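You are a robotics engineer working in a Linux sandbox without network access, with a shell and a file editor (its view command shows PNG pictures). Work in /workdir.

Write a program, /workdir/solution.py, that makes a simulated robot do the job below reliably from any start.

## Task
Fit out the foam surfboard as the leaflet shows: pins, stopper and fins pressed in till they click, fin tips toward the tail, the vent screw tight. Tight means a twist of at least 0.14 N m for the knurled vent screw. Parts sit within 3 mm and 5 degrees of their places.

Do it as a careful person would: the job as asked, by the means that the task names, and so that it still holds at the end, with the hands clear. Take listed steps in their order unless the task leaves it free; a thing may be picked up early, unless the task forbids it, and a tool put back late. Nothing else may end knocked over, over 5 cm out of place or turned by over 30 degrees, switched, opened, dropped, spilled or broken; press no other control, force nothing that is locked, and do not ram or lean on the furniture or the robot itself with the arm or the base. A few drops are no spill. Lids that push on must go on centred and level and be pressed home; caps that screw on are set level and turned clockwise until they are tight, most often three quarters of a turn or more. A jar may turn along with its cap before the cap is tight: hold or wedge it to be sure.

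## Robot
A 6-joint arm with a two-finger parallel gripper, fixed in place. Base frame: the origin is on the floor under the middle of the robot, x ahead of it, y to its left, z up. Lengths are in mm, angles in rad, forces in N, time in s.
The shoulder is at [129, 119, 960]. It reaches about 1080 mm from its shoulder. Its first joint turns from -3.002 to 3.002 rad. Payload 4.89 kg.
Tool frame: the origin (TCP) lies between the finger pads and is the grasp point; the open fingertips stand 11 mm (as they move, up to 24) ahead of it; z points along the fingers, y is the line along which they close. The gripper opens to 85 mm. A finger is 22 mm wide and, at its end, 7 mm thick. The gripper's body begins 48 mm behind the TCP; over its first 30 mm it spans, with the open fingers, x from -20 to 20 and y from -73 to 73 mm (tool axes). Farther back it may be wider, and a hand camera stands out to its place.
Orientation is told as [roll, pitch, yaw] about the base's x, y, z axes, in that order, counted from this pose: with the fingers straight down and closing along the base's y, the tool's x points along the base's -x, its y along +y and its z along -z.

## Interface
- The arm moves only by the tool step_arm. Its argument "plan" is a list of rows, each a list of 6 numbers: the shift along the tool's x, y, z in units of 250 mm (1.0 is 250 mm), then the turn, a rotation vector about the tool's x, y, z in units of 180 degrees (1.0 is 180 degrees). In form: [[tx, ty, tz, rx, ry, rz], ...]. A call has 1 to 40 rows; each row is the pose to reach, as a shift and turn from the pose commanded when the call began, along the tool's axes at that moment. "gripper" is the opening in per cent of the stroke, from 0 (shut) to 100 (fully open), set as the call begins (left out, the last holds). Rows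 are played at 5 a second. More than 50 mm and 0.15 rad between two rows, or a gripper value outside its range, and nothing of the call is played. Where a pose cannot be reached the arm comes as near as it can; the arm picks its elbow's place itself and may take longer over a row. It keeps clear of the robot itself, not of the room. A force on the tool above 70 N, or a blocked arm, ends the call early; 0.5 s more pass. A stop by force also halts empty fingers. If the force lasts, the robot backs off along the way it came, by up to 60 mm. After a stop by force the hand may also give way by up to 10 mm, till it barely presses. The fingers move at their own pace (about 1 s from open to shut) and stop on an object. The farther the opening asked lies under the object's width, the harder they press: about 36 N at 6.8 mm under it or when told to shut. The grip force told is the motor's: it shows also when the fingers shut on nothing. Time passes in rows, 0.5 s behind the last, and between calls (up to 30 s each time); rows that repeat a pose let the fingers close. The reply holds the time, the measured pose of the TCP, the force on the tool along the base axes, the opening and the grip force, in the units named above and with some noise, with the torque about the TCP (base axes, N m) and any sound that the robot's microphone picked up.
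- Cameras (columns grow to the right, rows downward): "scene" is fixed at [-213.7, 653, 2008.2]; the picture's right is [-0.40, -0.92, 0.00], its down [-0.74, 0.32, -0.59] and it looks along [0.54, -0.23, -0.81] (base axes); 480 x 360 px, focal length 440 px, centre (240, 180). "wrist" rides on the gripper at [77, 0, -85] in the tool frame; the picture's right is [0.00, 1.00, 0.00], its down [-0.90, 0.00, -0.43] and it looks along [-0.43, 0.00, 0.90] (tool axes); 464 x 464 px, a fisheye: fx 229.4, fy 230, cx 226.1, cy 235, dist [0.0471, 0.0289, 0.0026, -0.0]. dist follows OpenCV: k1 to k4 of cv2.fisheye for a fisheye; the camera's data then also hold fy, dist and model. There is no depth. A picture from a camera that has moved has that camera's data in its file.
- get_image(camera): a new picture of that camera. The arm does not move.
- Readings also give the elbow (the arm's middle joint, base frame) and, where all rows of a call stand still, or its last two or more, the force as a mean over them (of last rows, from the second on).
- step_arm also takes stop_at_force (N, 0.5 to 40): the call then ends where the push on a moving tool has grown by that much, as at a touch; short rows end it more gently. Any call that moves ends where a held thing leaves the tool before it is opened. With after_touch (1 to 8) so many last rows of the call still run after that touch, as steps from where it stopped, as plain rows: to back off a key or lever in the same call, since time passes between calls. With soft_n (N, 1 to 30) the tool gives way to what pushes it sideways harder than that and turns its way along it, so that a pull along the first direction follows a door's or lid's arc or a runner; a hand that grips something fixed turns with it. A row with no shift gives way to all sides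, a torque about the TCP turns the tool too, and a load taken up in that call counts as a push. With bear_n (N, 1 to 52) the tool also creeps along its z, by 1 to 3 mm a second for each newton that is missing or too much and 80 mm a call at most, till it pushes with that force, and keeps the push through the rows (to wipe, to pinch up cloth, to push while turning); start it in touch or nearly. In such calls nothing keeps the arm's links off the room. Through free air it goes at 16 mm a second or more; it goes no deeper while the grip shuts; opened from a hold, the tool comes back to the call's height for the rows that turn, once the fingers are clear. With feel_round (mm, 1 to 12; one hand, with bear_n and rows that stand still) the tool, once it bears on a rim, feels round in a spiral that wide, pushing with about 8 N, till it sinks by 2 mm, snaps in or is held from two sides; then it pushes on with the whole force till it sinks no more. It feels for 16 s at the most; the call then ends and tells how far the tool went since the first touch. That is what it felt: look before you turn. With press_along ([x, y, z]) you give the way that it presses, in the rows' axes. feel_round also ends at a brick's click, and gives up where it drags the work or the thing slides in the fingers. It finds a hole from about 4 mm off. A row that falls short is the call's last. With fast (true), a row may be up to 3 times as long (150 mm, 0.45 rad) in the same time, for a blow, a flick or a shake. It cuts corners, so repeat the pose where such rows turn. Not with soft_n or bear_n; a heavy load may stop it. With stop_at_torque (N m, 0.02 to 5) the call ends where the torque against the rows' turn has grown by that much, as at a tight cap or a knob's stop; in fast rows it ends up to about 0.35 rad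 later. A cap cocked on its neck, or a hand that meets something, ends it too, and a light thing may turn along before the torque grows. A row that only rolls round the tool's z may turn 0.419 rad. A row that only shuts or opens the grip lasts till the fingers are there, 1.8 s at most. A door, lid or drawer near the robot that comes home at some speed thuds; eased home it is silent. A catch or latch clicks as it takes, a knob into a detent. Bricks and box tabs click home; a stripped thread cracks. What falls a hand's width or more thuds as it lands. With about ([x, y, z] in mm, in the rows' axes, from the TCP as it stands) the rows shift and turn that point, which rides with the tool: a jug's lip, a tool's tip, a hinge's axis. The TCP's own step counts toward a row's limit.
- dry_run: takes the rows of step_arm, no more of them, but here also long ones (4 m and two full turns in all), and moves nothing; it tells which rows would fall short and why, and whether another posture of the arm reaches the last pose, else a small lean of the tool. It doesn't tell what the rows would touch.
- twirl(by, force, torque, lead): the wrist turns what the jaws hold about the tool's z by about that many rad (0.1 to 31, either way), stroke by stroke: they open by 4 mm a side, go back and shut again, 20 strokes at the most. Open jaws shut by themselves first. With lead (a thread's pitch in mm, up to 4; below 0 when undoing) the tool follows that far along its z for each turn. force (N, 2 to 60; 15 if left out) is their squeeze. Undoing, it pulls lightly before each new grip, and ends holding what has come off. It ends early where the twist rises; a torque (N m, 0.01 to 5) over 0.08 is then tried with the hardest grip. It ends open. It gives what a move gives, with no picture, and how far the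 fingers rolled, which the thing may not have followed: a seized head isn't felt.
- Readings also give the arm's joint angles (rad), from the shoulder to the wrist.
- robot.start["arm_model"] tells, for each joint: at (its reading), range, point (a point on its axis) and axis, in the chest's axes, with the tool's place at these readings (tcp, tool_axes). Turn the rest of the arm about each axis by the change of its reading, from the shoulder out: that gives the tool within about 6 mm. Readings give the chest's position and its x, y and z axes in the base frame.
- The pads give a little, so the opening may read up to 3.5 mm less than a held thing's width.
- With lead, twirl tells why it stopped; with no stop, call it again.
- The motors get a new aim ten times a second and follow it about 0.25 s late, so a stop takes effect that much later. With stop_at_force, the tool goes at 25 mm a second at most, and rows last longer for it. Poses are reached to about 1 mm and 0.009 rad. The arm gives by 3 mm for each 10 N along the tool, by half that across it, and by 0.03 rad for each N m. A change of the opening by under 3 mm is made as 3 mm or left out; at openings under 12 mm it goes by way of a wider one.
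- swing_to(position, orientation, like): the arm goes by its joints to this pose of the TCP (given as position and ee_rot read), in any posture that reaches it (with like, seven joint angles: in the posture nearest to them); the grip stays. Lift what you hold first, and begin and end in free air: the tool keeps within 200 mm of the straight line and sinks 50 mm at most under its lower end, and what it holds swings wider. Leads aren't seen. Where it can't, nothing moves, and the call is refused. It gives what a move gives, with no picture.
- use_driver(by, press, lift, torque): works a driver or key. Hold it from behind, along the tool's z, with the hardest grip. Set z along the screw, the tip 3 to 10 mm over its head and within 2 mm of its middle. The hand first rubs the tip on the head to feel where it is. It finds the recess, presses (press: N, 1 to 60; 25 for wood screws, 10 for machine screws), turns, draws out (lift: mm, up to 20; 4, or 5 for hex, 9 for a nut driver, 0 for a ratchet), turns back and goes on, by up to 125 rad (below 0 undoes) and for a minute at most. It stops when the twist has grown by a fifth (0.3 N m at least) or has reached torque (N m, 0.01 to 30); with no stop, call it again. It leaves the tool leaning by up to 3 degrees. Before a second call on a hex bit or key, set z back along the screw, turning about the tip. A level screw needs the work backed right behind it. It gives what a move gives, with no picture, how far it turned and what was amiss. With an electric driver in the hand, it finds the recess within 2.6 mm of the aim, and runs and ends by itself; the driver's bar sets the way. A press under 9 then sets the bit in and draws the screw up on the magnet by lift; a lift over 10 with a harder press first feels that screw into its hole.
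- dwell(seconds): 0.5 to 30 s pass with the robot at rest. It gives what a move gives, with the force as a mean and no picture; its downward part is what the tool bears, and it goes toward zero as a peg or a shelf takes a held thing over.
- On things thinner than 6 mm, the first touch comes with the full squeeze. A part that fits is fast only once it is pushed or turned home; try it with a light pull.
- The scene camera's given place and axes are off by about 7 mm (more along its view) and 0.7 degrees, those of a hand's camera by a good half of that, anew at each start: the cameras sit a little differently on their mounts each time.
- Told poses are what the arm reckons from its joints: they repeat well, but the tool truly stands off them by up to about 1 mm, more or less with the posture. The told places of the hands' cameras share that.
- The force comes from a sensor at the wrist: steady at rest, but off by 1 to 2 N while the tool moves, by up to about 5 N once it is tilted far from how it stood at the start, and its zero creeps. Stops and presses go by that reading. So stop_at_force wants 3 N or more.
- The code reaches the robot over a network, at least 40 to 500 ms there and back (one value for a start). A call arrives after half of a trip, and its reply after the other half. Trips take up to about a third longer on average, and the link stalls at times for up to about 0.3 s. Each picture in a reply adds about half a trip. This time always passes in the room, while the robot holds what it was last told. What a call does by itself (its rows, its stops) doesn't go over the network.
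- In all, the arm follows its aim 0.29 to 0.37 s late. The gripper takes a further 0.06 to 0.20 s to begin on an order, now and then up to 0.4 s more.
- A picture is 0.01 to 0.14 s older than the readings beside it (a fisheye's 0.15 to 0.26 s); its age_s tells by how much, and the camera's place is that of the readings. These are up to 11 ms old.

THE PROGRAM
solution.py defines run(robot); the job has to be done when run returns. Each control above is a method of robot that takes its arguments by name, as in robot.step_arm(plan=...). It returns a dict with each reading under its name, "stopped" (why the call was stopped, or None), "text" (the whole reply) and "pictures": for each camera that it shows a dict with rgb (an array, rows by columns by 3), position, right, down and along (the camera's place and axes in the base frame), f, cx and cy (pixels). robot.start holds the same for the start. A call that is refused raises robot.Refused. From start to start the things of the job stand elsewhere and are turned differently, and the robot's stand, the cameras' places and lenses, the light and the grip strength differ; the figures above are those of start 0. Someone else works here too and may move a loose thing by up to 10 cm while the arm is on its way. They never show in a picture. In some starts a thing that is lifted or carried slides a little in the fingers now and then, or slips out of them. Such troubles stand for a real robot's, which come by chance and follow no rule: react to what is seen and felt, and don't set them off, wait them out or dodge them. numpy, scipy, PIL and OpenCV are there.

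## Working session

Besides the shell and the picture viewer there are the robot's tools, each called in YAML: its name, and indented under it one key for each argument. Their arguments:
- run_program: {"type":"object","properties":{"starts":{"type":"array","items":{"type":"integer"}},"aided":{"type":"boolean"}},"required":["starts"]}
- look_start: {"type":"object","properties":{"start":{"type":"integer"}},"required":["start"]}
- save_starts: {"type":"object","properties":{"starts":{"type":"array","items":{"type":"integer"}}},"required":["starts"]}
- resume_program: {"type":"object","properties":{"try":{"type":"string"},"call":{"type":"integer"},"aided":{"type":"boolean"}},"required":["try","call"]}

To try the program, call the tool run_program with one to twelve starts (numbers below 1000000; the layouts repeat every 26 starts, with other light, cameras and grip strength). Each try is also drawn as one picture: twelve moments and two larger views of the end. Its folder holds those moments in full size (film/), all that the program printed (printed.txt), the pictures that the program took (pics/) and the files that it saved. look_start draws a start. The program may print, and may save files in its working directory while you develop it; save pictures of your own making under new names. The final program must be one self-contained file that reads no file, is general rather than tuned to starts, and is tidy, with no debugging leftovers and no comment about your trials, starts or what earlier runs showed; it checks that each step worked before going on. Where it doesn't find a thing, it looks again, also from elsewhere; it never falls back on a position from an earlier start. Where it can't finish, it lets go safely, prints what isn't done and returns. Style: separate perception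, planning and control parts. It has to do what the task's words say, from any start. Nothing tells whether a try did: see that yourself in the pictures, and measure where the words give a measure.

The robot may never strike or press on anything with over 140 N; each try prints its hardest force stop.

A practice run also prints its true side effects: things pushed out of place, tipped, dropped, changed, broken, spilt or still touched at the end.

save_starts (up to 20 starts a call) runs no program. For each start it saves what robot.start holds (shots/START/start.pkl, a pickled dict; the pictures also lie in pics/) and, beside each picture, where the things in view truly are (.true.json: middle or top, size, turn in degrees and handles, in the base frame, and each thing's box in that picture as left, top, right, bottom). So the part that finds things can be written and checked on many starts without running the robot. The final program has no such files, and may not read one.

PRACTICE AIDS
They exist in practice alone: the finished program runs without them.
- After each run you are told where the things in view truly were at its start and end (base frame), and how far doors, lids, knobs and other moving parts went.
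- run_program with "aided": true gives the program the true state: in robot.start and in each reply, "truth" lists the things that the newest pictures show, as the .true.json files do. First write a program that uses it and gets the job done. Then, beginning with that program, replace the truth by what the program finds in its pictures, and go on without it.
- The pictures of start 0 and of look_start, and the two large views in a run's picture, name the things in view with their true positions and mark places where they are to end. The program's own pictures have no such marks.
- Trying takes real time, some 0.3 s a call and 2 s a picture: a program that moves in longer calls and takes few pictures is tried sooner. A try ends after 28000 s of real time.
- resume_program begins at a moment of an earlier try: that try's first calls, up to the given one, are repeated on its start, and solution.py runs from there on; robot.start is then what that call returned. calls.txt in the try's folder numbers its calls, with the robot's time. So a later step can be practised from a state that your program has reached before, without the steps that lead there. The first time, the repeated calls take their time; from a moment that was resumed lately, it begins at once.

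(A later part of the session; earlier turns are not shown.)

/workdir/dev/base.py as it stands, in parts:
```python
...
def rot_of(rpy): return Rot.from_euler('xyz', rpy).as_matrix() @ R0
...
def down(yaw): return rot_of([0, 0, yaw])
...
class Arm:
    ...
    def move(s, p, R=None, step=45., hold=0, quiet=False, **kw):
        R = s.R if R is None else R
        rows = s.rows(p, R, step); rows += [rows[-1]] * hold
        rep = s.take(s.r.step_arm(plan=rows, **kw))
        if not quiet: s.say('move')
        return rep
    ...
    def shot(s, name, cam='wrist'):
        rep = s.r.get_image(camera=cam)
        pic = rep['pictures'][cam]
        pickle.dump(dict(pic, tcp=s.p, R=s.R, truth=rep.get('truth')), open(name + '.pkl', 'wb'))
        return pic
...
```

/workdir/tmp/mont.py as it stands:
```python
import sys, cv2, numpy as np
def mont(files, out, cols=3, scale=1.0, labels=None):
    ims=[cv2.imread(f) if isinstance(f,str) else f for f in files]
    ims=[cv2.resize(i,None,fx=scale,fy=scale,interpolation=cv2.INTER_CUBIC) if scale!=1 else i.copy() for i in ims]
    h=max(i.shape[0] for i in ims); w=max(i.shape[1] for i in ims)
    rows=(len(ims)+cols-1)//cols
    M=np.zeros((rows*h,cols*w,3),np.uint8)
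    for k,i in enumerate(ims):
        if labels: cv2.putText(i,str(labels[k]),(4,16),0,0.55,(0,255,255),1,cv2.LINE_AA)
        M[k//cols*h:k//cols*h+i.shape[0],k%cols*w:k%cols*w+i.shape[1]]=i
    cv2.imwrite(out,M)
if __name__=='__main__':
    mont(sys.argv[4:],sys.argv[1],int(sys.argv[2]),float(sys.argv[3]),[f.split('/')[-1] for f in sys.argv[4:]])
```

run_program:
  starts: [4]
  aided: true

```text
start 4: the program ran to its end; ended at 14 s after 12 calls; force stops 0; side effects: none; picture: runs/004_start4/film.png
truly, at the start (base frame, mm): fin box middle [672.0, 62.0, 752.0], turned -78.0 degrees; fin box middle [660.0, 168.0, 752.0], turned -90.0 degrees; fin box middle [655.0, 258.0, 752.0], turned -89.0 degrees; push pin middle [641.0, -395.0, 765.0], turned -90.0 degrees; push pin middle [641.0, -455.0, 765.0], turned -90.0 degrees; push pin middle [691.0, -395.0, 765.0], turned -90.0 degrees; push pin middle [691.0, -455.0, 765.0], turned -90.0 degrees; push pin middle [741.0, -395.0, 765.0], turned -90.0 degrees; push pin middle [741.0, -455.0, 765.0], turned -90.0 degrees; knurled vent screw middle [796.0, -395.0, 769.0], turned -90.0 degrees; leash stopper middle [796.0, -455.0, 768.0], turned -90.0 degrees; centre fin middle [821.0, 250.0, 810.0], turned -90.0 degrees; side fin middle [821.0, 190.0, 805.0], turned -90.0 degrees; side fin middle [821.0, 130.0, 805.0], turned -90.0 degrees
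truly, at the end (base frame, mm): fin box middle [672.0, 62.0, 752.0], turned -78.0 degrees; fin box middle [660.0, 168.0, 752.0], turned -90.0 degrees; fin box middle [655.0, 258.0, 752.0], turned -89.0 degrees; push pin middle [641.0, -395.0, 765.0], turned -90.0 degrees; push pin middle [641.0, -455.0, 765.0], turned -90.0 degrees; push pin middle [691.0, -395.0, 765.0], turned -90.0 degrees; push pin middle [691.0, -455.0, 765.0], turned -90.0 degrees; push pin middle [741.0, -395.0, 765.0], turned -90.0 degrees; push pin middle [741.0, -455.0, 765.0], turned -90.0 degrees; knurled vent screw middle [796.0, -395.0, 769.0], turned -90.0 degrees; leash stopper middle [796.0, -455.0, 768.0], turned -90.0 degrees; centre fin middle [821.0, 250.0, 810.0], turned -90.0 degrees; side fin middle [821.0, 190.0, 805.0], turned -90.0 degrees; side fin middle [821.0, 130.0, 805.0], turned -90.0 degrees
move t 1.6 p [700.7, -289.8, 1100.5] rot [0.0, 0.004, 0.0] F [-0.3, 0.3, 0.3] T [-0.04, -0.06, 0.0] w 85.2 gf 0.1 stop None
clock: 1.6
position: [700.7, -289.8, 1100.5]
ee_rot: [0.0, 0.004, 0.0]
wrist_force: [-0.3, 0.3, 0.3]
torque: [-0.04, -0.06, 0.0]
gripper_width: 85.2
grasp_force: 0.1
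joint angles: [-0.616, 0.487, 0.0, 1.066, 1.552, 1.573, -0.614]
elbow: [226.1, -109.1, 1336.0]
joints allow a turn about the tool's z of: [3.665, -2.443]
chest position: [0.0, -0.0, 960.2]
chest axes: [[1.0, 0.0001, -0.0001], [-0.0001, 1.0, 0.0], [0.0001, 0.0, 1.0]]
dict_keys(['stopped', 'text', 'clock', 'position', 'ee_rot', 'wrist_force', 'torque', 'gripper_width', 'grasp_force', 'joint angles', 'elbow', "joints allow a turn about the tool's z of", 'chest position', 'chest axes', 'truth', 'pictures']) dict_keys([])
move t 3.8 p [799.2, -450.2, 1079.9] rot [0.0, -0.499, 0.0] F [-0.2, 0.5, -1.7] T [-0.04, -0.16, -0.04] w 85.2 gf 0.0 stop None
move t 5.6 p [880.4, -480.1, 1020.5] rot [0.002, -0.805, -0.002] F [-0.1, 0.1, -2.1] T [0.01, -0.25, 0.0] w 85.2 gf 0.1 stop None
move t 8.8 p [750.4, -99.8, 1099.4] rot [-0.002, -0.004, -0.003] F [-0.1, -0.4, 0.2] T [0.05, -0.02, -0.01] w 85.2 gf 0.1 stop None
move t 10.9 p [799.1, -99.6, 949.3] rot [0.0, 0.004, 0.002] F [-0.1, 0.4, 0.2] T [-0.05, 0.01, 0.0] w 85.2 gf 0.1 stop None
move t 13.5 p [749.9, 169.7, 1000.2] rot [0.0, 0.004, 0.002] F [0.2, -0.5, 0.3] T [0.07, 0.03, 0.01] w 85.2 gf 0.0 stop None
clock: 13.5
position: [749.9, 169.7, 1000.2]
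ee_rot: [0.0, 0.004, 0.002]
wrist_force: [0.2, -0.5, 0.3]
torque: [0.07, 0.03, 0.01]
gripper_width: 85.2
grasp_force: 0.0
joint angles: [0.051, 0.532, 0.0, 1.255, 1.784, 1.571, 0.049]
elbow: [275.1, 18.0, 1325.9]
joints allow a turn about the tool's z of: [2.967, -2.967]
chest position: [-0.1, -0.0, 960.2]
chest axes: [[1.0, 0.0001, 0.0], [-0.0001, 1.0, 0.0], [0.0, 0.0, 1.0]]
```

```bash
cd /workdir; ls -R runs/004_start4; cat runs/004_start4/calls.txt; cd tmp; cat > pk.py <<'E'
import pickle, numpy as np, cv2
def load(f): return pickle.load(open(f,'rb'))
def bgr(p): return np.ascontiguousarray(p['rgb'][:,:,::-1])
def project(p,X):
    X=np.asarray(X,float); d=X-p['position']; x=d@p['right']; y=d@p['down']; z=d@p['along']
    if p.get('model')=='fisheye':
        r=np.hypot(x,y)+1e-12; t=np.arctan2(r,z); k=p['dist']; t2=t*t
        td=t*(1+t2*(k[0]+t2*(k[1]+t2*(k[2]+t2*k[3]))))
        return np.stack([p['cx']+p['f']*td*x/r,p['cy']+p['fy']*td*y/r],-1)
    return np.stack([p['cx']+p['f']*x/z,p['cy']+p['f']*y/z],-1)
def plane(p,o,u,v,w,h,res):
    i,j=np.meshgrid(np.arange(int(w/res)),np.arange(int(h/res)))
    X=np.array(o)+(i*res-w/2)[...,None]*np.array(u)+(j*res-h/2)[...,None]*np.array(v)
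    m=project(p,X).astype(np.float32)
    return cv2.remap(bgr(p),m[...,0],m[...,1],cv2.INTER_CUBIC)
E
python3 -c "
from mont import *; from pk import *
mont([bgr(load('../runs/004_start4/%s.pkl'%c))[::-1,::-1].copy() for c in 'abcdef'],'m1.png',3,1.4)
"
```

```text
runs/004_start4:
a.pkl
b.pkl
c.pkl
calls.txt
d.pkl
e.pkl
f.pkl
film
film.png
pics
printed.txt
solution.py

runs/004_start4/film:
00_0s.png
01_0s.png
02_6s.png
03_6s.png
04_6s.png
05_6s.png
06_11s.png
07_11s.png
08_11s.png
09_11s.png
10_14s.png
11_14s.png

runs/004_start4/pics:
000_scene.json
000_scene.png
000_wrist.json
000_wrist.png
002_wrist.json
002_wrist.png
004_wrist.json
004_wrist.png
007_wrist.json
007_wrist.png
009_wrist.json
009_wrist.png
012_wrist.json
012_wrist.png
014_wrist.json
014_wrist.png
1 1.6 s step_arm
2 1.7 s get_image
3 3.8 s step_arm
4 3.9 s get_image
5 5.6 s step_arm
6 5.8 s get_image
7 8.8 s step_arm
8 9.0 s get_image
9 10.9 s step_arm
10 11.0 s get_image
11 13.5 s step_arm
12 13.7 s get_image
```

View /workdir/tmp/m1.png

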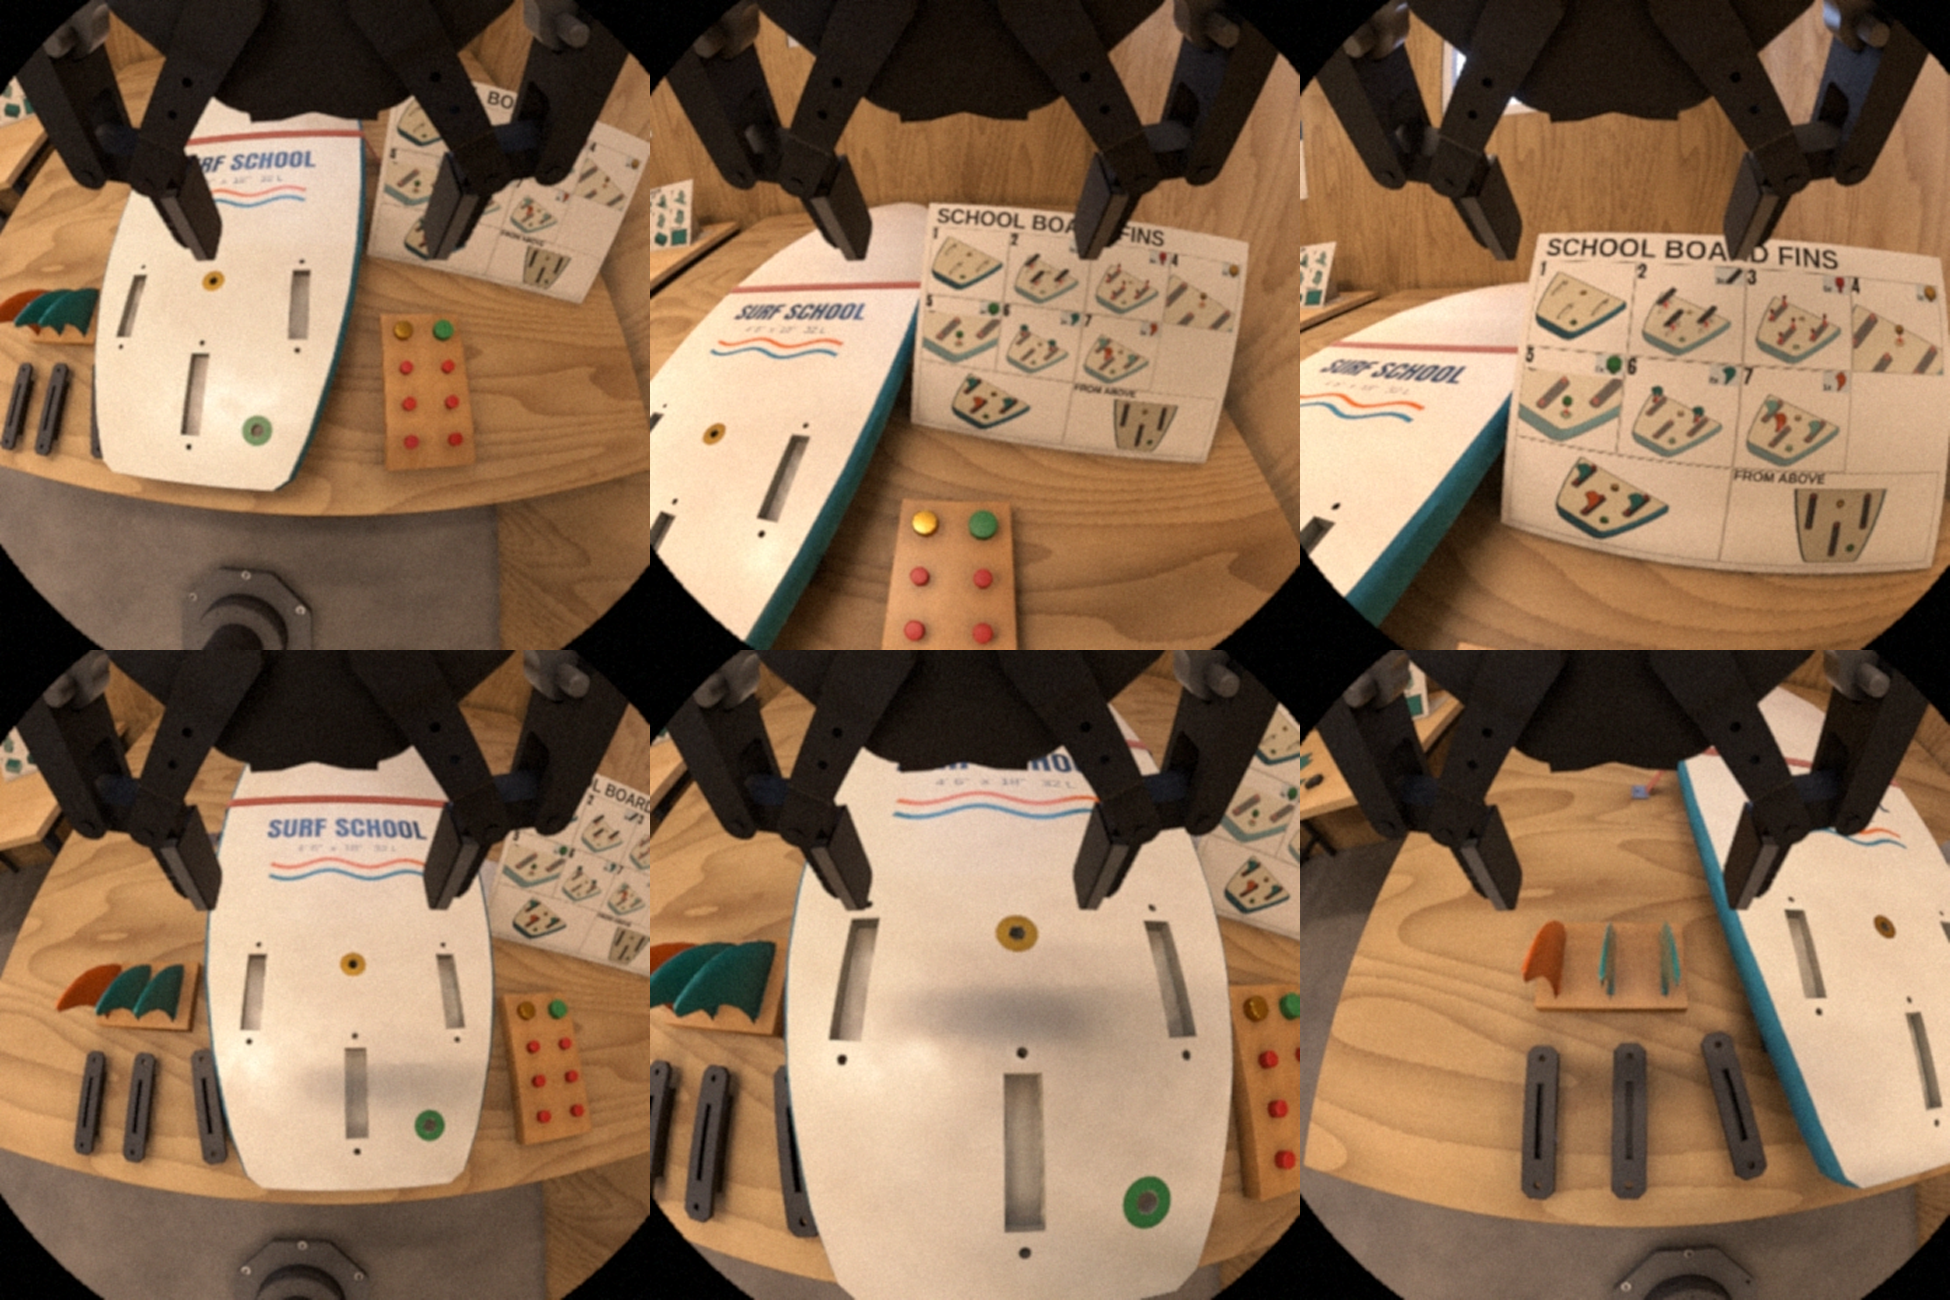

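```bash
cd /workdir/tmp; cat >> pk.py <<'E'
def ray(p,uv):
    uv=np.asarray(uv,float)
    x=(uv[...,0]-p['cx'])/p['f']; y=(uv[...,1]-p['cy'])/p.get('fy',p['f'])
    if p.get('model')=='fisheye':
        td=np.hypot(x,y)+1e-12; k=p['dist']; t=td.copy()
        for _ in range(12):
            t2=t*t; t=t-(t*(1+t2*(k[0]+t2*(k[1]+t2*(k[2]+t2*k[3]))))-td)/(1+t2*(3*k[0]+t2*(5*k[1]+t2*7*k[2])))
        s=np.sin(t)/td; x,y,z=x*s,y*s,np.cos(t)
    else: z=np.ones_like(x)
    d=x[...,None]*p['right']+y[...,None]*p['down']+z[...,None]*p['along']
    return d/np.linalg.norm(d,axis=-1,keepdims=True)
def tri(obs):
    A=np.zeros((3,3));b=np.zeros(3)
    for p,uv in obs:
        d=ray(p,np.array(uv,float)); M=np.eye(3)-np.outer(d,d); A+=M; b+=M@p['position']
    X=np.linalg.solve(A,b)
    return X.round(1),[np.round(project(p,X)-uv,1) for p,uv in obs]
E
python3 -c "
from pk import *
P={c:load('../runs/004_start4/%s.pkl'%c) for c in 'abcdef'}
def o(c,x,y):
    k='abcdef'.index(c); x-=k%3*650; y-=k//3*650
    return P[c],(463-((x+.5)/1.4-.5),463-((y+.5)/1.4-.5))
print('vent',tri([o('a',213,281),o('b',714,433),o('d',353,964),o('e',1017,933),o('f',1885,927)]))
print('leash',tri([o('a',257,430),o('d',430,1125),o('e',1147,1202)]))
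print('c1',tri([o('a',201,344),o('d',355,1036),o('e',1022,1053),o('f',1909,999)]))
print('c2',tri([o('a',188,447),o('d',357,1152),o('e',1025,1253)]))
print('l2',tri([o('a',121,347),o('d',249,1042),o('e',842,1060),o('f',1819,1011)]))
print('r2',tri([o('a',297,350),o('d',457,1039),o('e',1187,1055),o('b',762,534)]))
print('r1',tri([o('a',302,262),o('d',443,944),o('e',1152,908),o('b',806,425)]))
print('leaf tl',tri([o('b',930,204),o('c',1538,235)]))
print('leaf bl',tri([o('b',912,423),o('c',1503,523),o('a',367,256)]))
print('leaf br',tri([o('b',1206,462),o('c',1931,567),o('a',583,303)]))
print('leaf tr',tri([o('b',1249,241),o('c',1941,258)]))
"

```

```text
vent (array([ 853. , -126.4,  826.8]), [array([0.2, 0.1]), array([ 0.2, -2.5]), array([0.1, 0.4]), array([-0.4,  1.2]), array([0. , 1.3])])
leash (array([ 658.5, -205.8,  824.6]), [array([ 0.2, -0.6]), array([0.2, 0.2]), array([-0.7,  0.7])])
c1 (array([ 761.5, -125.7,  825.5]), [array([-0.1,  0.1]), array([ 0.3, -0. ]), array([-0.2,  0.1]), array([-0.1, -0.2])])
c2 (array([ 634.3, -125.4,  825.3]), [array([ 0.1, -0.4]), array([0.1, 0.4]), array([-0.3, -0.1])])
l2 (array([753.9,  -4.4, 825. ]), [array([ 0.3, -0.3]), array([-0.1,  0.2]), array([-0.4,  0.3]), array([ 0.1, -0. ])])
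r2 (array([ 754.8, -247.6,  826.2]), [array([0.3, 0.1]), array([-0.1,  0.6]), array([-0.1,  1.5]), array([ 0.2, -2. ])])
r1 (array([ 882.8, -248.6,  826.1]), [array([0.2, 0.6]), array([0.1, 0.3]), array([-0.2,  1.5]), array([-0. , -2.2])])
leaf tl (array([1095.1, -383.6, 1006.4]), [array([ 0.2, -0.1]), array([-0.3,  0.2])])
leaf bl (array([ 959.1, -350.3,  741.9]), [array([ 0.2, -0.4]), array([-0.1, -2.1]), array([0. , 1.5])])
leaf br (array([ 872. , -767.6,  737.8]), [array([-0.5, -0.2]), array([-0.7, -0.3]), array([0.6, 0.5])])
leaf tr (array([1013.9, -791.6, 1006.5]), [array([-0.2, -0.2]), array([0.4, 0.3])])
```

```bash
cd /workdir; cat > dev/e1.py <<'E'
def run(robot):
    a = Arm(robot)
    tl=np.array([1095.1, -383.6, 1006.4]); bl=np.array([959.1, -350.3, 741.9]); br=np.array([872.,-767.6,737.8])
    u=(br-bl); v=(tl-bl); n=np.cross(u,v); n/=np.linalg.norm(n)
    if n[2]<0: n=-n
    y=-u/np.linalg.norm(u); z=-n; x=np.cross(y,z)
    R=Rot.from_matrix(np.column_stack([x,y,z])).as_matrix()
    print(R,n)
    a.move([800,-450,1080],R,hold=1)
    k=0
    for fv,fus in ((0.95,(0.25,0.6,0.8)),(0.68,(0.7,0.4,0.2)),(0.4,(0.25,0.7))):
        for fu in fus:
            a.move(bl+fu*u+fv*v+n*35,R,hold=2); a.shot('l%d'%k); k+=1
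    a.move([800,-450,1080],R,hold=1)
    # fins and boxes from the side
    a.move([750,330,1000],down(-math.pi/2),hold=1)
    a.move([800,330,830],down(-math.pi/2),hold=2); a.shot('s0')
    a.move([800,330,830],rot_of([0,-0.5,-math.pi/2]),hold=2); a.shot('s1')
    a.move([660,350,800],rot_of([0,-0.5,-math.pi/2]),hold=2); a.shot('s2')
    a.move([660,300,810],rot_of([0,0,-math.pi/2]),hold=2); a.shot('s3')
    a.move([720,250,900],down(0),hold=2); 
    a.move([710,210,800],down(0),hold=2); a.shot('s4')
    a.move([710,210,950],down(0),hold=2)
    a.move([740,-425,950],down(0),hold=2)
    a.move([790,-425,820],down(0),hold=2); a.shot('s5')
    a.move([640,-425,820],rot_of([0,-0.7,0]),hold=2); a.shot('s6')
    a.move([750,-425,820],rot_of([0,-0.7,0]),hold=2); a.shot('s7')
    a.move([750,-425,950],down(0),hold=2)
    a.move([740,-125,950],down(0),hold=2)
    a.move([740,-125,860],down(0),hold=2); a.shot('s8')
    a.move([880,-125,860],down(0),hold=2); a.shot('s9')
    a.move([700,-205,860],down(0),hold=2); a.shot('s10')
E
cat dev/base.py dev/e1.py > solution.py
```

```text
(no output)
```

run_program:
  starts: [4]
  aided: true

```text
start 4: the program ran to its end; ended at 63 s after 46 calls; force stops 0; side effects: none; picture: runs/005_start4/film.png
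truly, at the start (base frame, mm): fin box middle [672.0, 62.0, 752.0], turned -78.0 degrees; fin box middle [660.0, 168.0, 752.0], turned -90.0 degrees; fin box middle [655.0, 258.0, 752.0], turned -89.0 degrees; push pin middle [641.0, -395.0, 765.0], turned -90.0 degrees; push pin middle [641.0, -455.0, 765.0], turned -90.0 degrees; push pin middle [691.0, -395.0, 765.0], turned -90.0 degrees; push pin middle [691.0, -455.0, 765.0], turned -90.0 degrees; push pin middle [741.0, -395.0, 765.0], turned -90.0 degrees; push pin middle [741.0, -455.0, 765.0], turned -90.0 degrees; knurled vent screw middle [796.0, -395.0, 769.0], turned -90.0 degrees; leash stopper middle [796.0, -455.0, 768.0], turned -90.0 degrees; centre fin middle [821.0, 250.0, 810.0], turned -90.0 degrees; side fin middle [821.0, 190.0, 805.0], turned -90.0 degrees; side fin middle [821.0, 130.0, 805.0], turned -90.0 degrees
truly, at the end (base frame, mm): fin box middle [672.0, 62.0, 752.0], turned -78.0 degrees; fin box middle [660.0, 168.0, 752.0], turned -90.0 degrees; fin box middle [655.0, 258.0, 752.0], turned -89.0 degrees; push pin middle [641.0, -395.0, 765.0], turned -90.0 degrees; push pin middle [641.0, -455.0, 765.0], turned -90.0 degrees; push pin middle [691.0, -395.0, 765.0], turned -90.0 degrees; push pin middle [691.0, -455.0, 765.0], turned -90.0 degrees; push pin middle [741.0, -395.0, 765.0], turned -90.0 degrees; push pin middle [741.0, -455.0, 765.0], turned -90.0 degrees; knurled vent screw middle [796.0, -395.0, 769.0], turned -90.0 degrees; leash stopper middle [796.0, -455.0, 768.0], turned -90.0 degrees; centre fin middle [821.0, 250.0, 810.0], turned -90.0 degrees; side fin middle [821.0, 190.0, 805.0], turned -90.0 degrees; side fin middle [821.0, 130.0, 805.0],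 turned -90.0 degrees
05, -0.42, -0.08] w 85.2 gf 0.0 stop None
move t 16.1 p [925.7, -629.8, 861.2] rot [0.017, -1.085, -0.222] F [0.2, 0.4, -3.8] T [-0.05, -0.5, -0.06] w 85.2 gf 0.1 stop None
move t 18.9 p [799.0, -450.0, 1080.5] rot [0.017, -1.084, -0.218] F [0.2, 0.0, -4.0] T [-0.04, -0.52, -0.01] w 85.2 gf 0.2 stop None
move t 23.7 p [749.4, 329.6, 1001.2] rot [0.002, 0.0, -1.566] F [0.3, -0.5, 0.0] T [0.08, 0.05, 0.02] w 85.2 gf 0.1 stop None
move t 25.7 p [799.9, 330.2, 830.0] rot [0.003, 0.0, -1.574] F [-0.1, 0.1, 0.3] T [-0.01, 0.0, 0.01] w 85.2 gf 0.2 stop None
move t 27.9 p [800.4, 330.5, 830.9] rot [-0.006, -0.499, -1.566] F [-0.6, 0.3, -0.6] T [-0.02, -0.11, 0.04] w 85.2 gf 0.1 stop None
move t 30.1 p [660.2, 350.0, 799.3] rot [0.001, -0.499, -1.575] F [0.1, 0.4, -0.4] T [0.02, -0.01, 0.03] w 85.2 gf 0.0 stop None
move t 32.4 p [659.9, 299.9, 810.5] rot [0.0, -0.002, -1.574] F [0.1, 0.3, -0.1] T [-0.03, 0.04, -0.01] w 85.2 gf 0.0 stop None
move t 36.2 p [720.4, 249.9, 899.7] rot [0.005, -0.002, 0.003] F [0.0, 0.2, 0.1] T [-0.03, 0.01, -0.01] w 85.2 gf 0.1 stop None
move t 38.0 p [709.2, 210.0, 800.0] rot [-0.003, -0.004, 0.005] F [0.3, 0.6, 0.1] T [-0.08, 0.05, 0.01] w 85.2 gf 0.1 stop None
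move t 40.2 p [711.1, 209.9, 949.7] rot [0.002, 0.007, -0.003] F [-0.2, -0.4, -0.6] T [0.07, -0.02, -0.01] w 85.2 gf 0.0 stop None
move t 44.5 p [739.2, -425.3, 951.4] rot [-0.001, 0.003, -0.003] F [0.0, 0.3, 0.5] T [-0.04, 0.01, 0.01] w 85.2 gf 0.0 stop None
move t 46.6 p [791.0, -424.9, 819.8] rot [0.002, -0.003, 0.002] F [0.0, 0.1, 0.1] T [-0.01, -0.01, 0.01] w 85.2 gf 0.0 stop None
move t 49.0 p [640.0, -425.2, 820.0] rot [-0.003, -0.7, 0.004] F [0.5, 0.3, -2.7] T [0.01, -0.22, -0.04] w 85.2 gf 0.1 stop None
move t 51.0 p [750.4, -424.3, 820.5] rot [-0.003, -0.698, 0.005] F [-0.3, 0.3, -2.6] T [-0.02, -0.29, -0.03] w 85.2 gf 0.0 stop None
move t 53.4 p [749.4, -425.8, 949.8] rot [0.001, -0.005, -0.005] F [0.1, -0.2, -0.5] T [0.04, 0.02, -0.02] w 85.2 gf 0.2 stop None
move t 56.1 p [739.9, -125.0, 950.0] rot [0.002, 0.005, 0.004] F [-0.1, -0.6, -0.2] T [0.08, -0.01, 0.0] w 85.2 gf 0.0 stop None
move t 57.9 p [740.3, -125.1, 860.5] rot [-0.002, -0.005, -0.005] F [0.0, -0.2, 0.0] T [0.03, -0.01, 0.02] w 85.2 gf 0.1 stop None
move t 60.1 p [879.5, -124.9, 859.6] rot [-0.002, 0.0, 0.002] F [-0.4, -0.4, -0.3] T [0.06, -0.05, 0.0] w 85.2 gf 0.0 stop None
move t 62.5 p [700.2, -204.7, 860.5] rot [-0.002, 0.0, 0.002] F [0.2, -0.2, -0.2] T [0.05, 0.04, -0.01] w 85.2 gf 0.1 stop None
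```

```bash
cd /workdir/tmp; python3 -c "
from mont import *; from pk import *
tl=np.array([1095.1, -383.6, 1006.4]); bl=np.array([959.1, -350.3, 741.9]); br=np.array([872.,-767.6,737.8])
u=br-bl; v=tl-bl; U=u/np.linalg.norm(u); V=v/np.linalg.norm(v)
P=[load('../runs/005_start4/l%d.pkl'%k) for k in range(8)]
ims=[]
for (fu,fv,k) in [(.13,.72,0),(.38,.72,0),(.62,.72,1),(.87,.72,2),(.13,.43,5),(.38,.43,4),(.62,.43,3),(.27,.15,6),(.73,.15,7)]:
    ims.append(plane(P[k],bl+fu*u+fv*v,U,-V,130,100,0.22))
mont(ims,'m1.png',3)
mont([bgr(load('../runs/005_start4/s%d.pkl'%c))[::-1,::-1].copy() for c in range(11)],'m2.png',4,1.05)
"
```

```text
(no output)
```

View /workdir/tmp/m1.png

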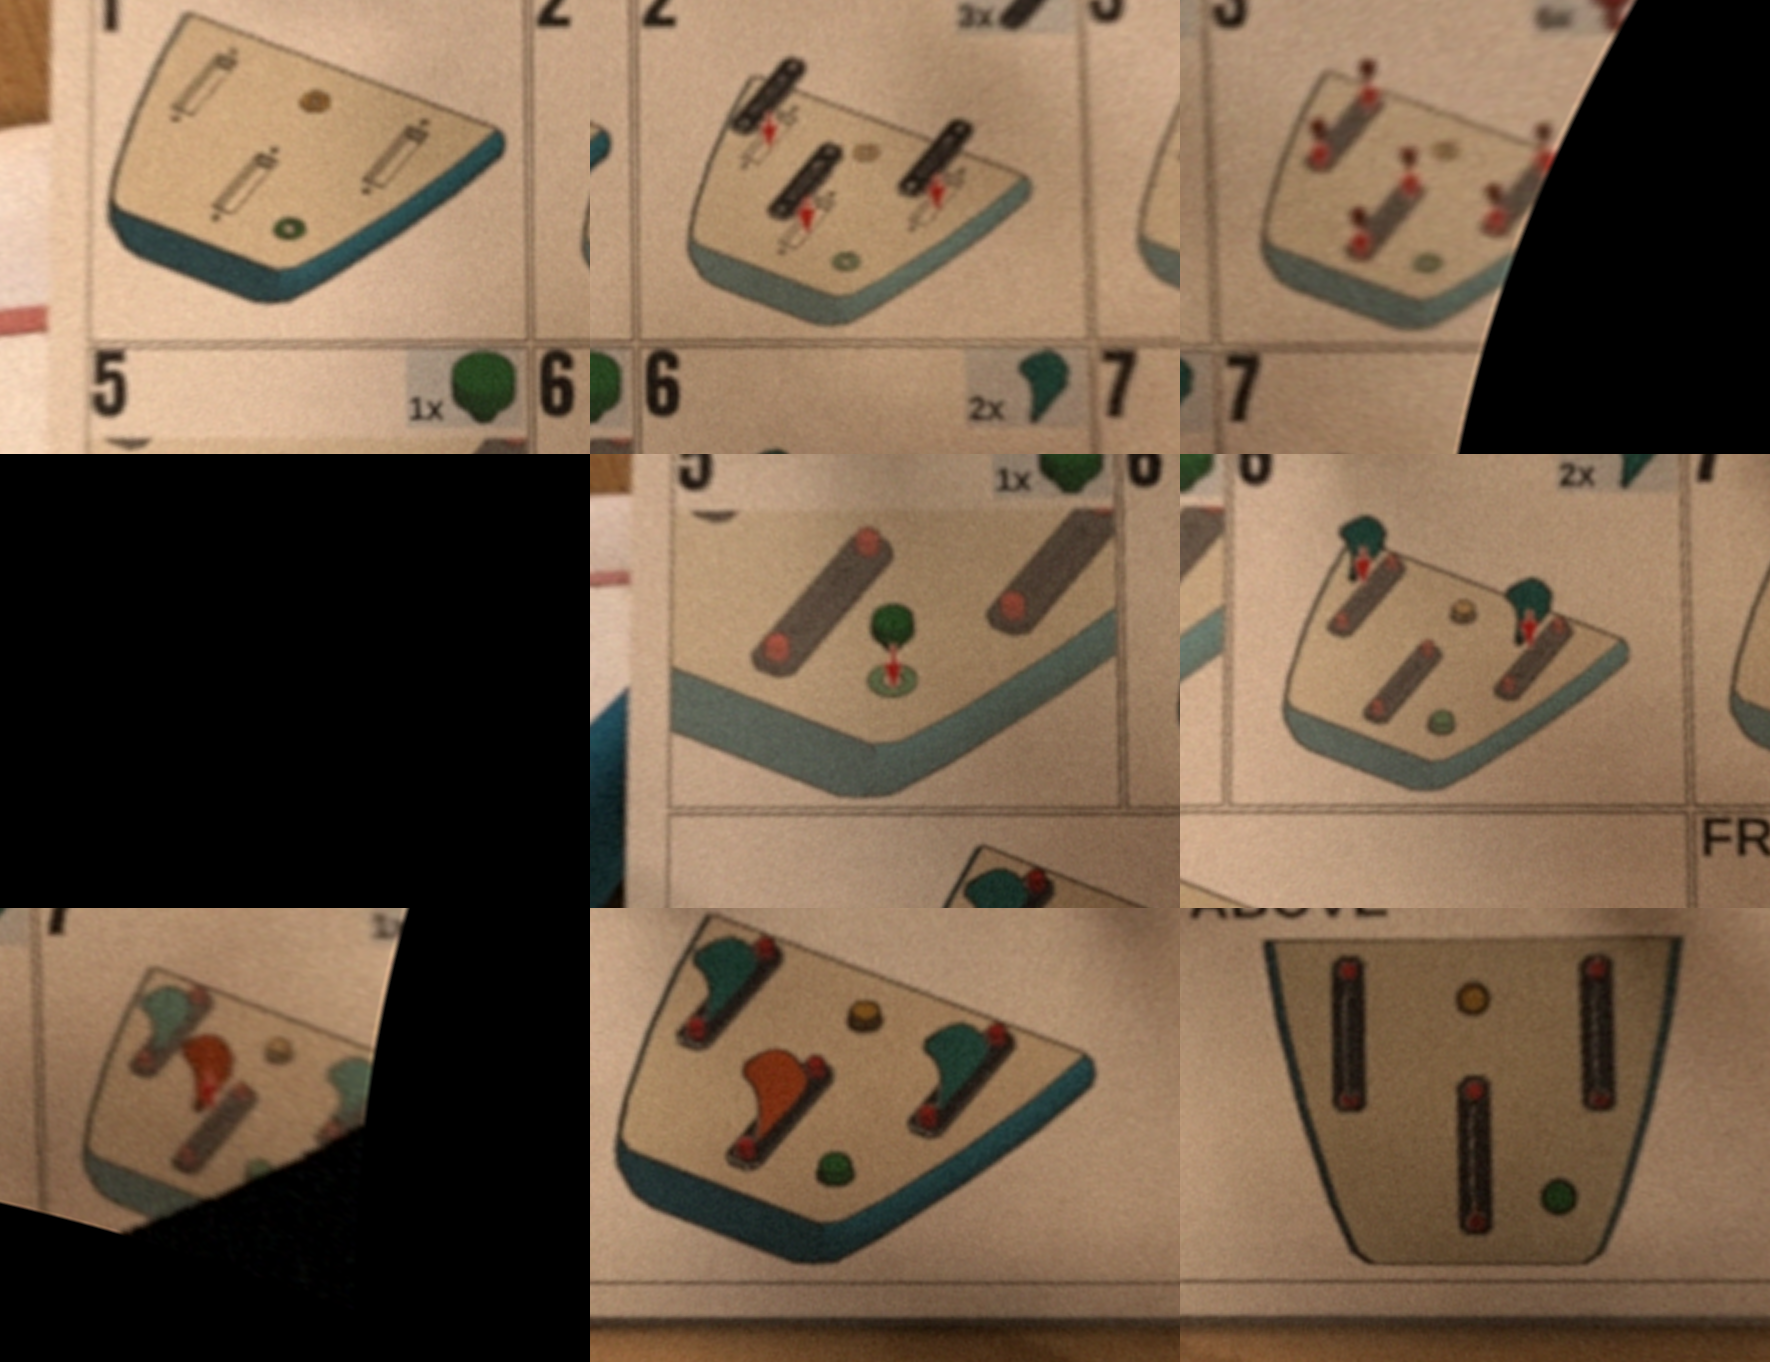

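View /workdir/tmp/m2.png

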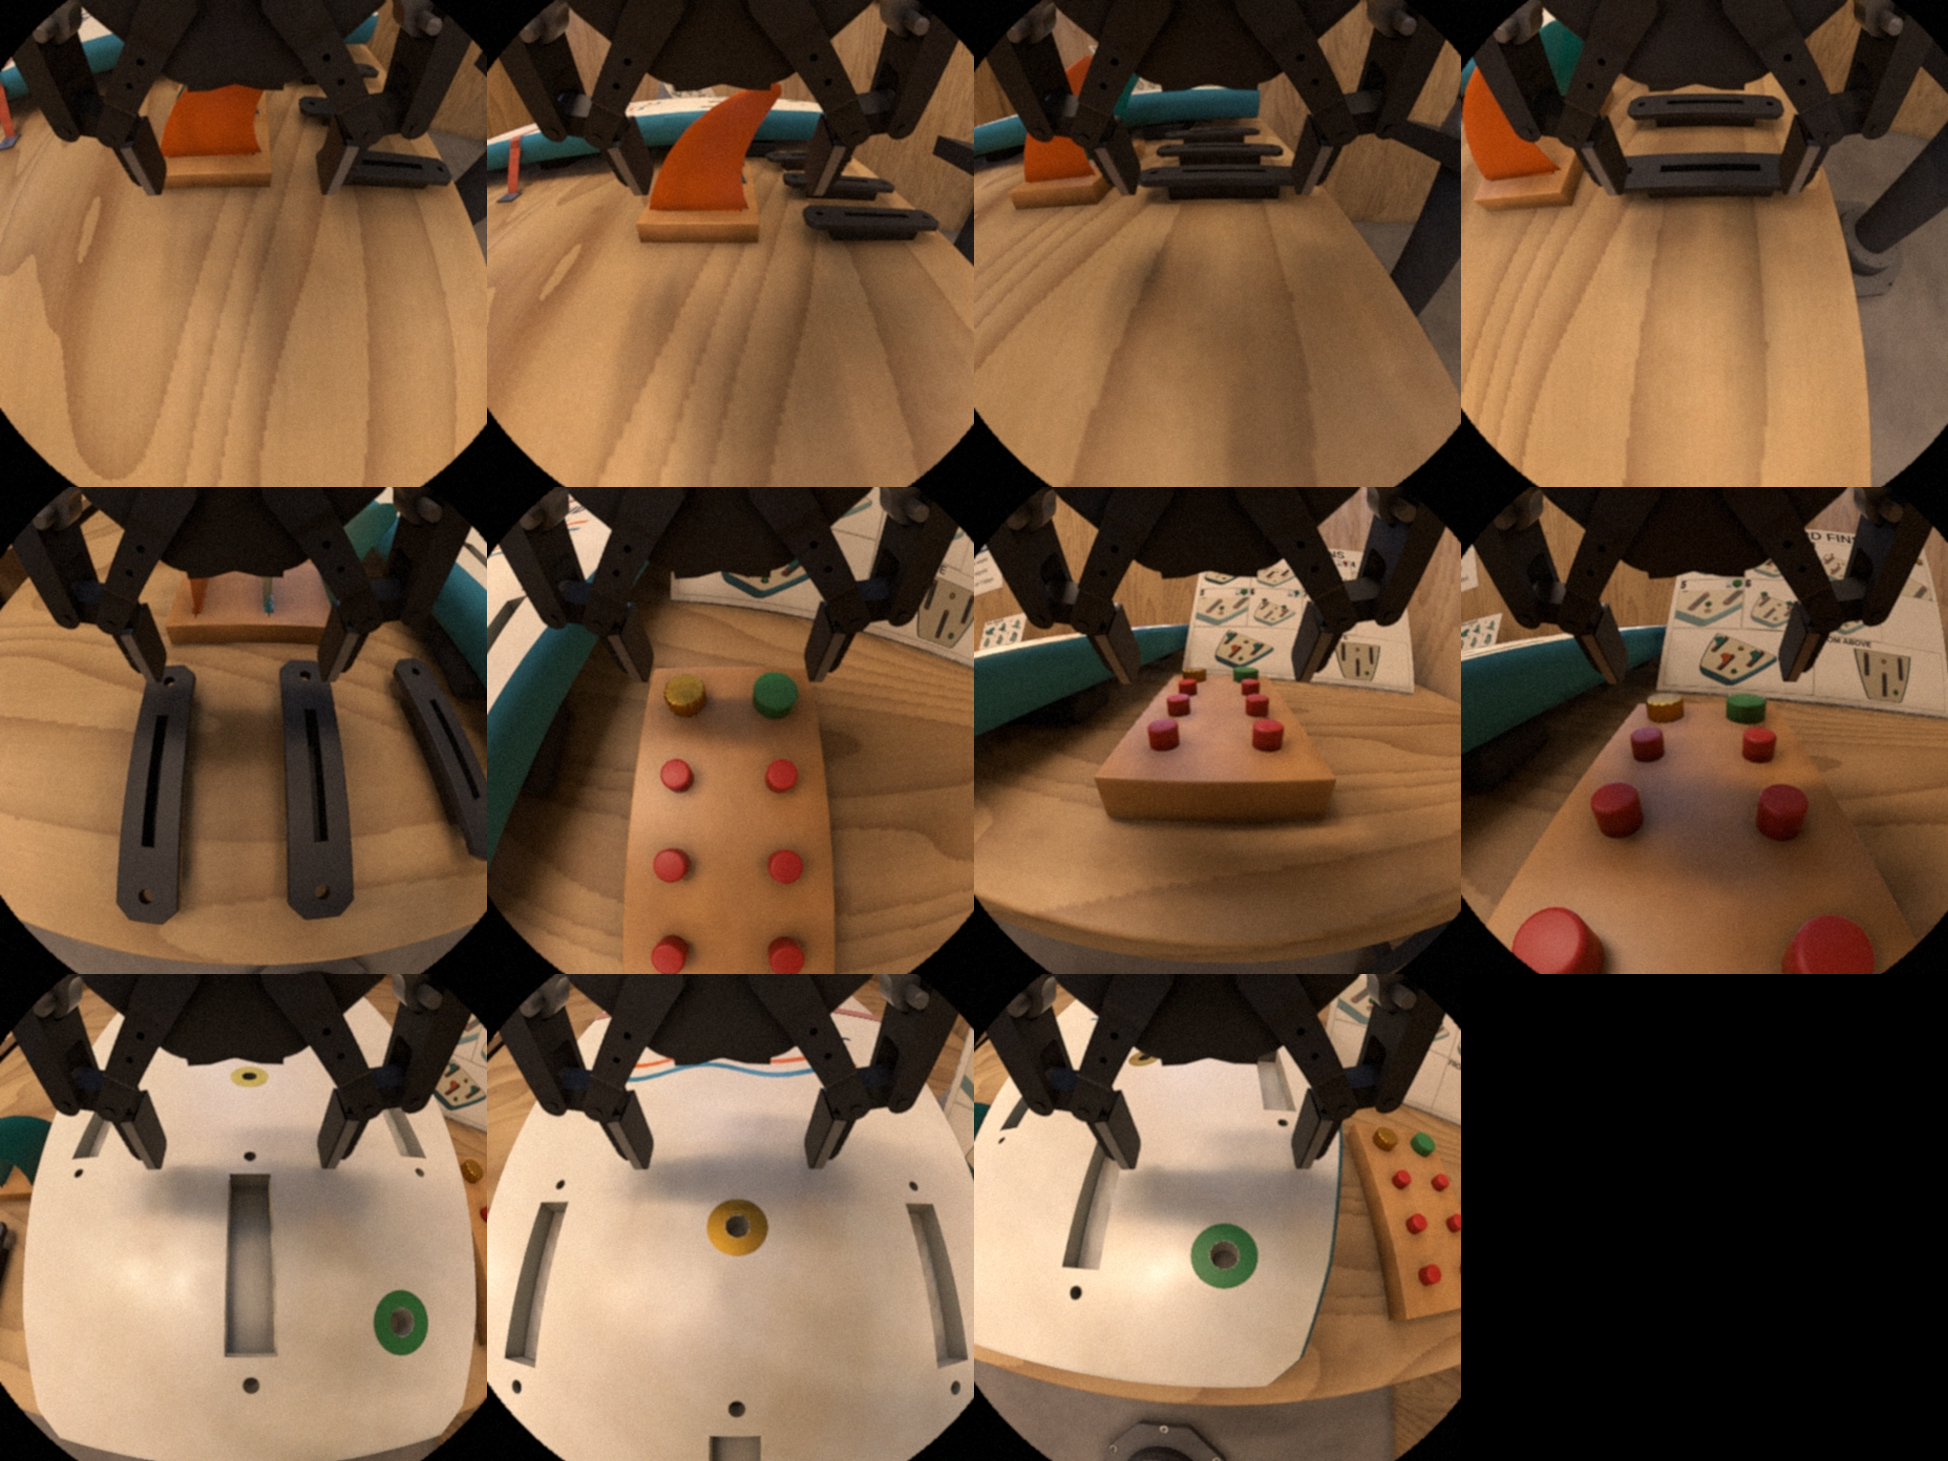

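```bash
cd /workdir/tmp; cat >> pk.py <<'E'
def grid(im,w,h,res,step=10):
    im=im.copy(); H,W=im.shape[:2]
    for a in range(-int(w/2//step)*step,int(w/2)+1,step):
        x=int(round((a+w/2)/res)); cv2.line(im,(x,0),(x,8),(0,255,255),1); cv2.putText(im,str(a),(x-10,20),0,0.33,(0,255,255),1)
        for b in range(-int(h/2//step)*step,int(h/2)+1,step):
            y=int(round((b+h/2)/res)); cv2.circle(im,(x,y),1,(255,255,0),-1)
    for b in range(-int(h/2//step)*step,int(h/2)+1,step):
        y=int(round((b+h/2)/res)); cv2.putText(im,str(b),(0,y+4),0,0.33,(0,255,255),1)
    return im
def gam(im,g=0.55): return (255*(im/255.)**g).astype(np.uint8)
E
python3 -c "
from mont import *; from pk import *
P=[load('../runs/005_start4/s%d.pkl'%k) for k in range(11)]
def G(k,o,u,v,w,h,res=0.2,g=.6): return grid(gam(plane(P[k],o,u,v,w,h,res),g),w,h,res)
a=np.vstack([G(4,[660,168,764],[1,0,0],[0,-1,0],180,50),G(8,[698,-125,825],[1,0,0],[0,-1,0],180,50,g=1),G(2,[655,275,752],[-1,0,0],[0,0,-1],180,50),G(2,[655,270,752],[-1,0,0],[0,0,-1],180,50)])
b=np.vstack([G(1,[821,253,810],[-1,0,0],[0,0,-1],180,150,g=1),G(6,[641,-425,765],[0,-1,0],[0,0,-1],180,50,g=1)])
cv2.imwrite('m1.png',np.hstack([a,b]))
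"
```

```text
(no output)
```

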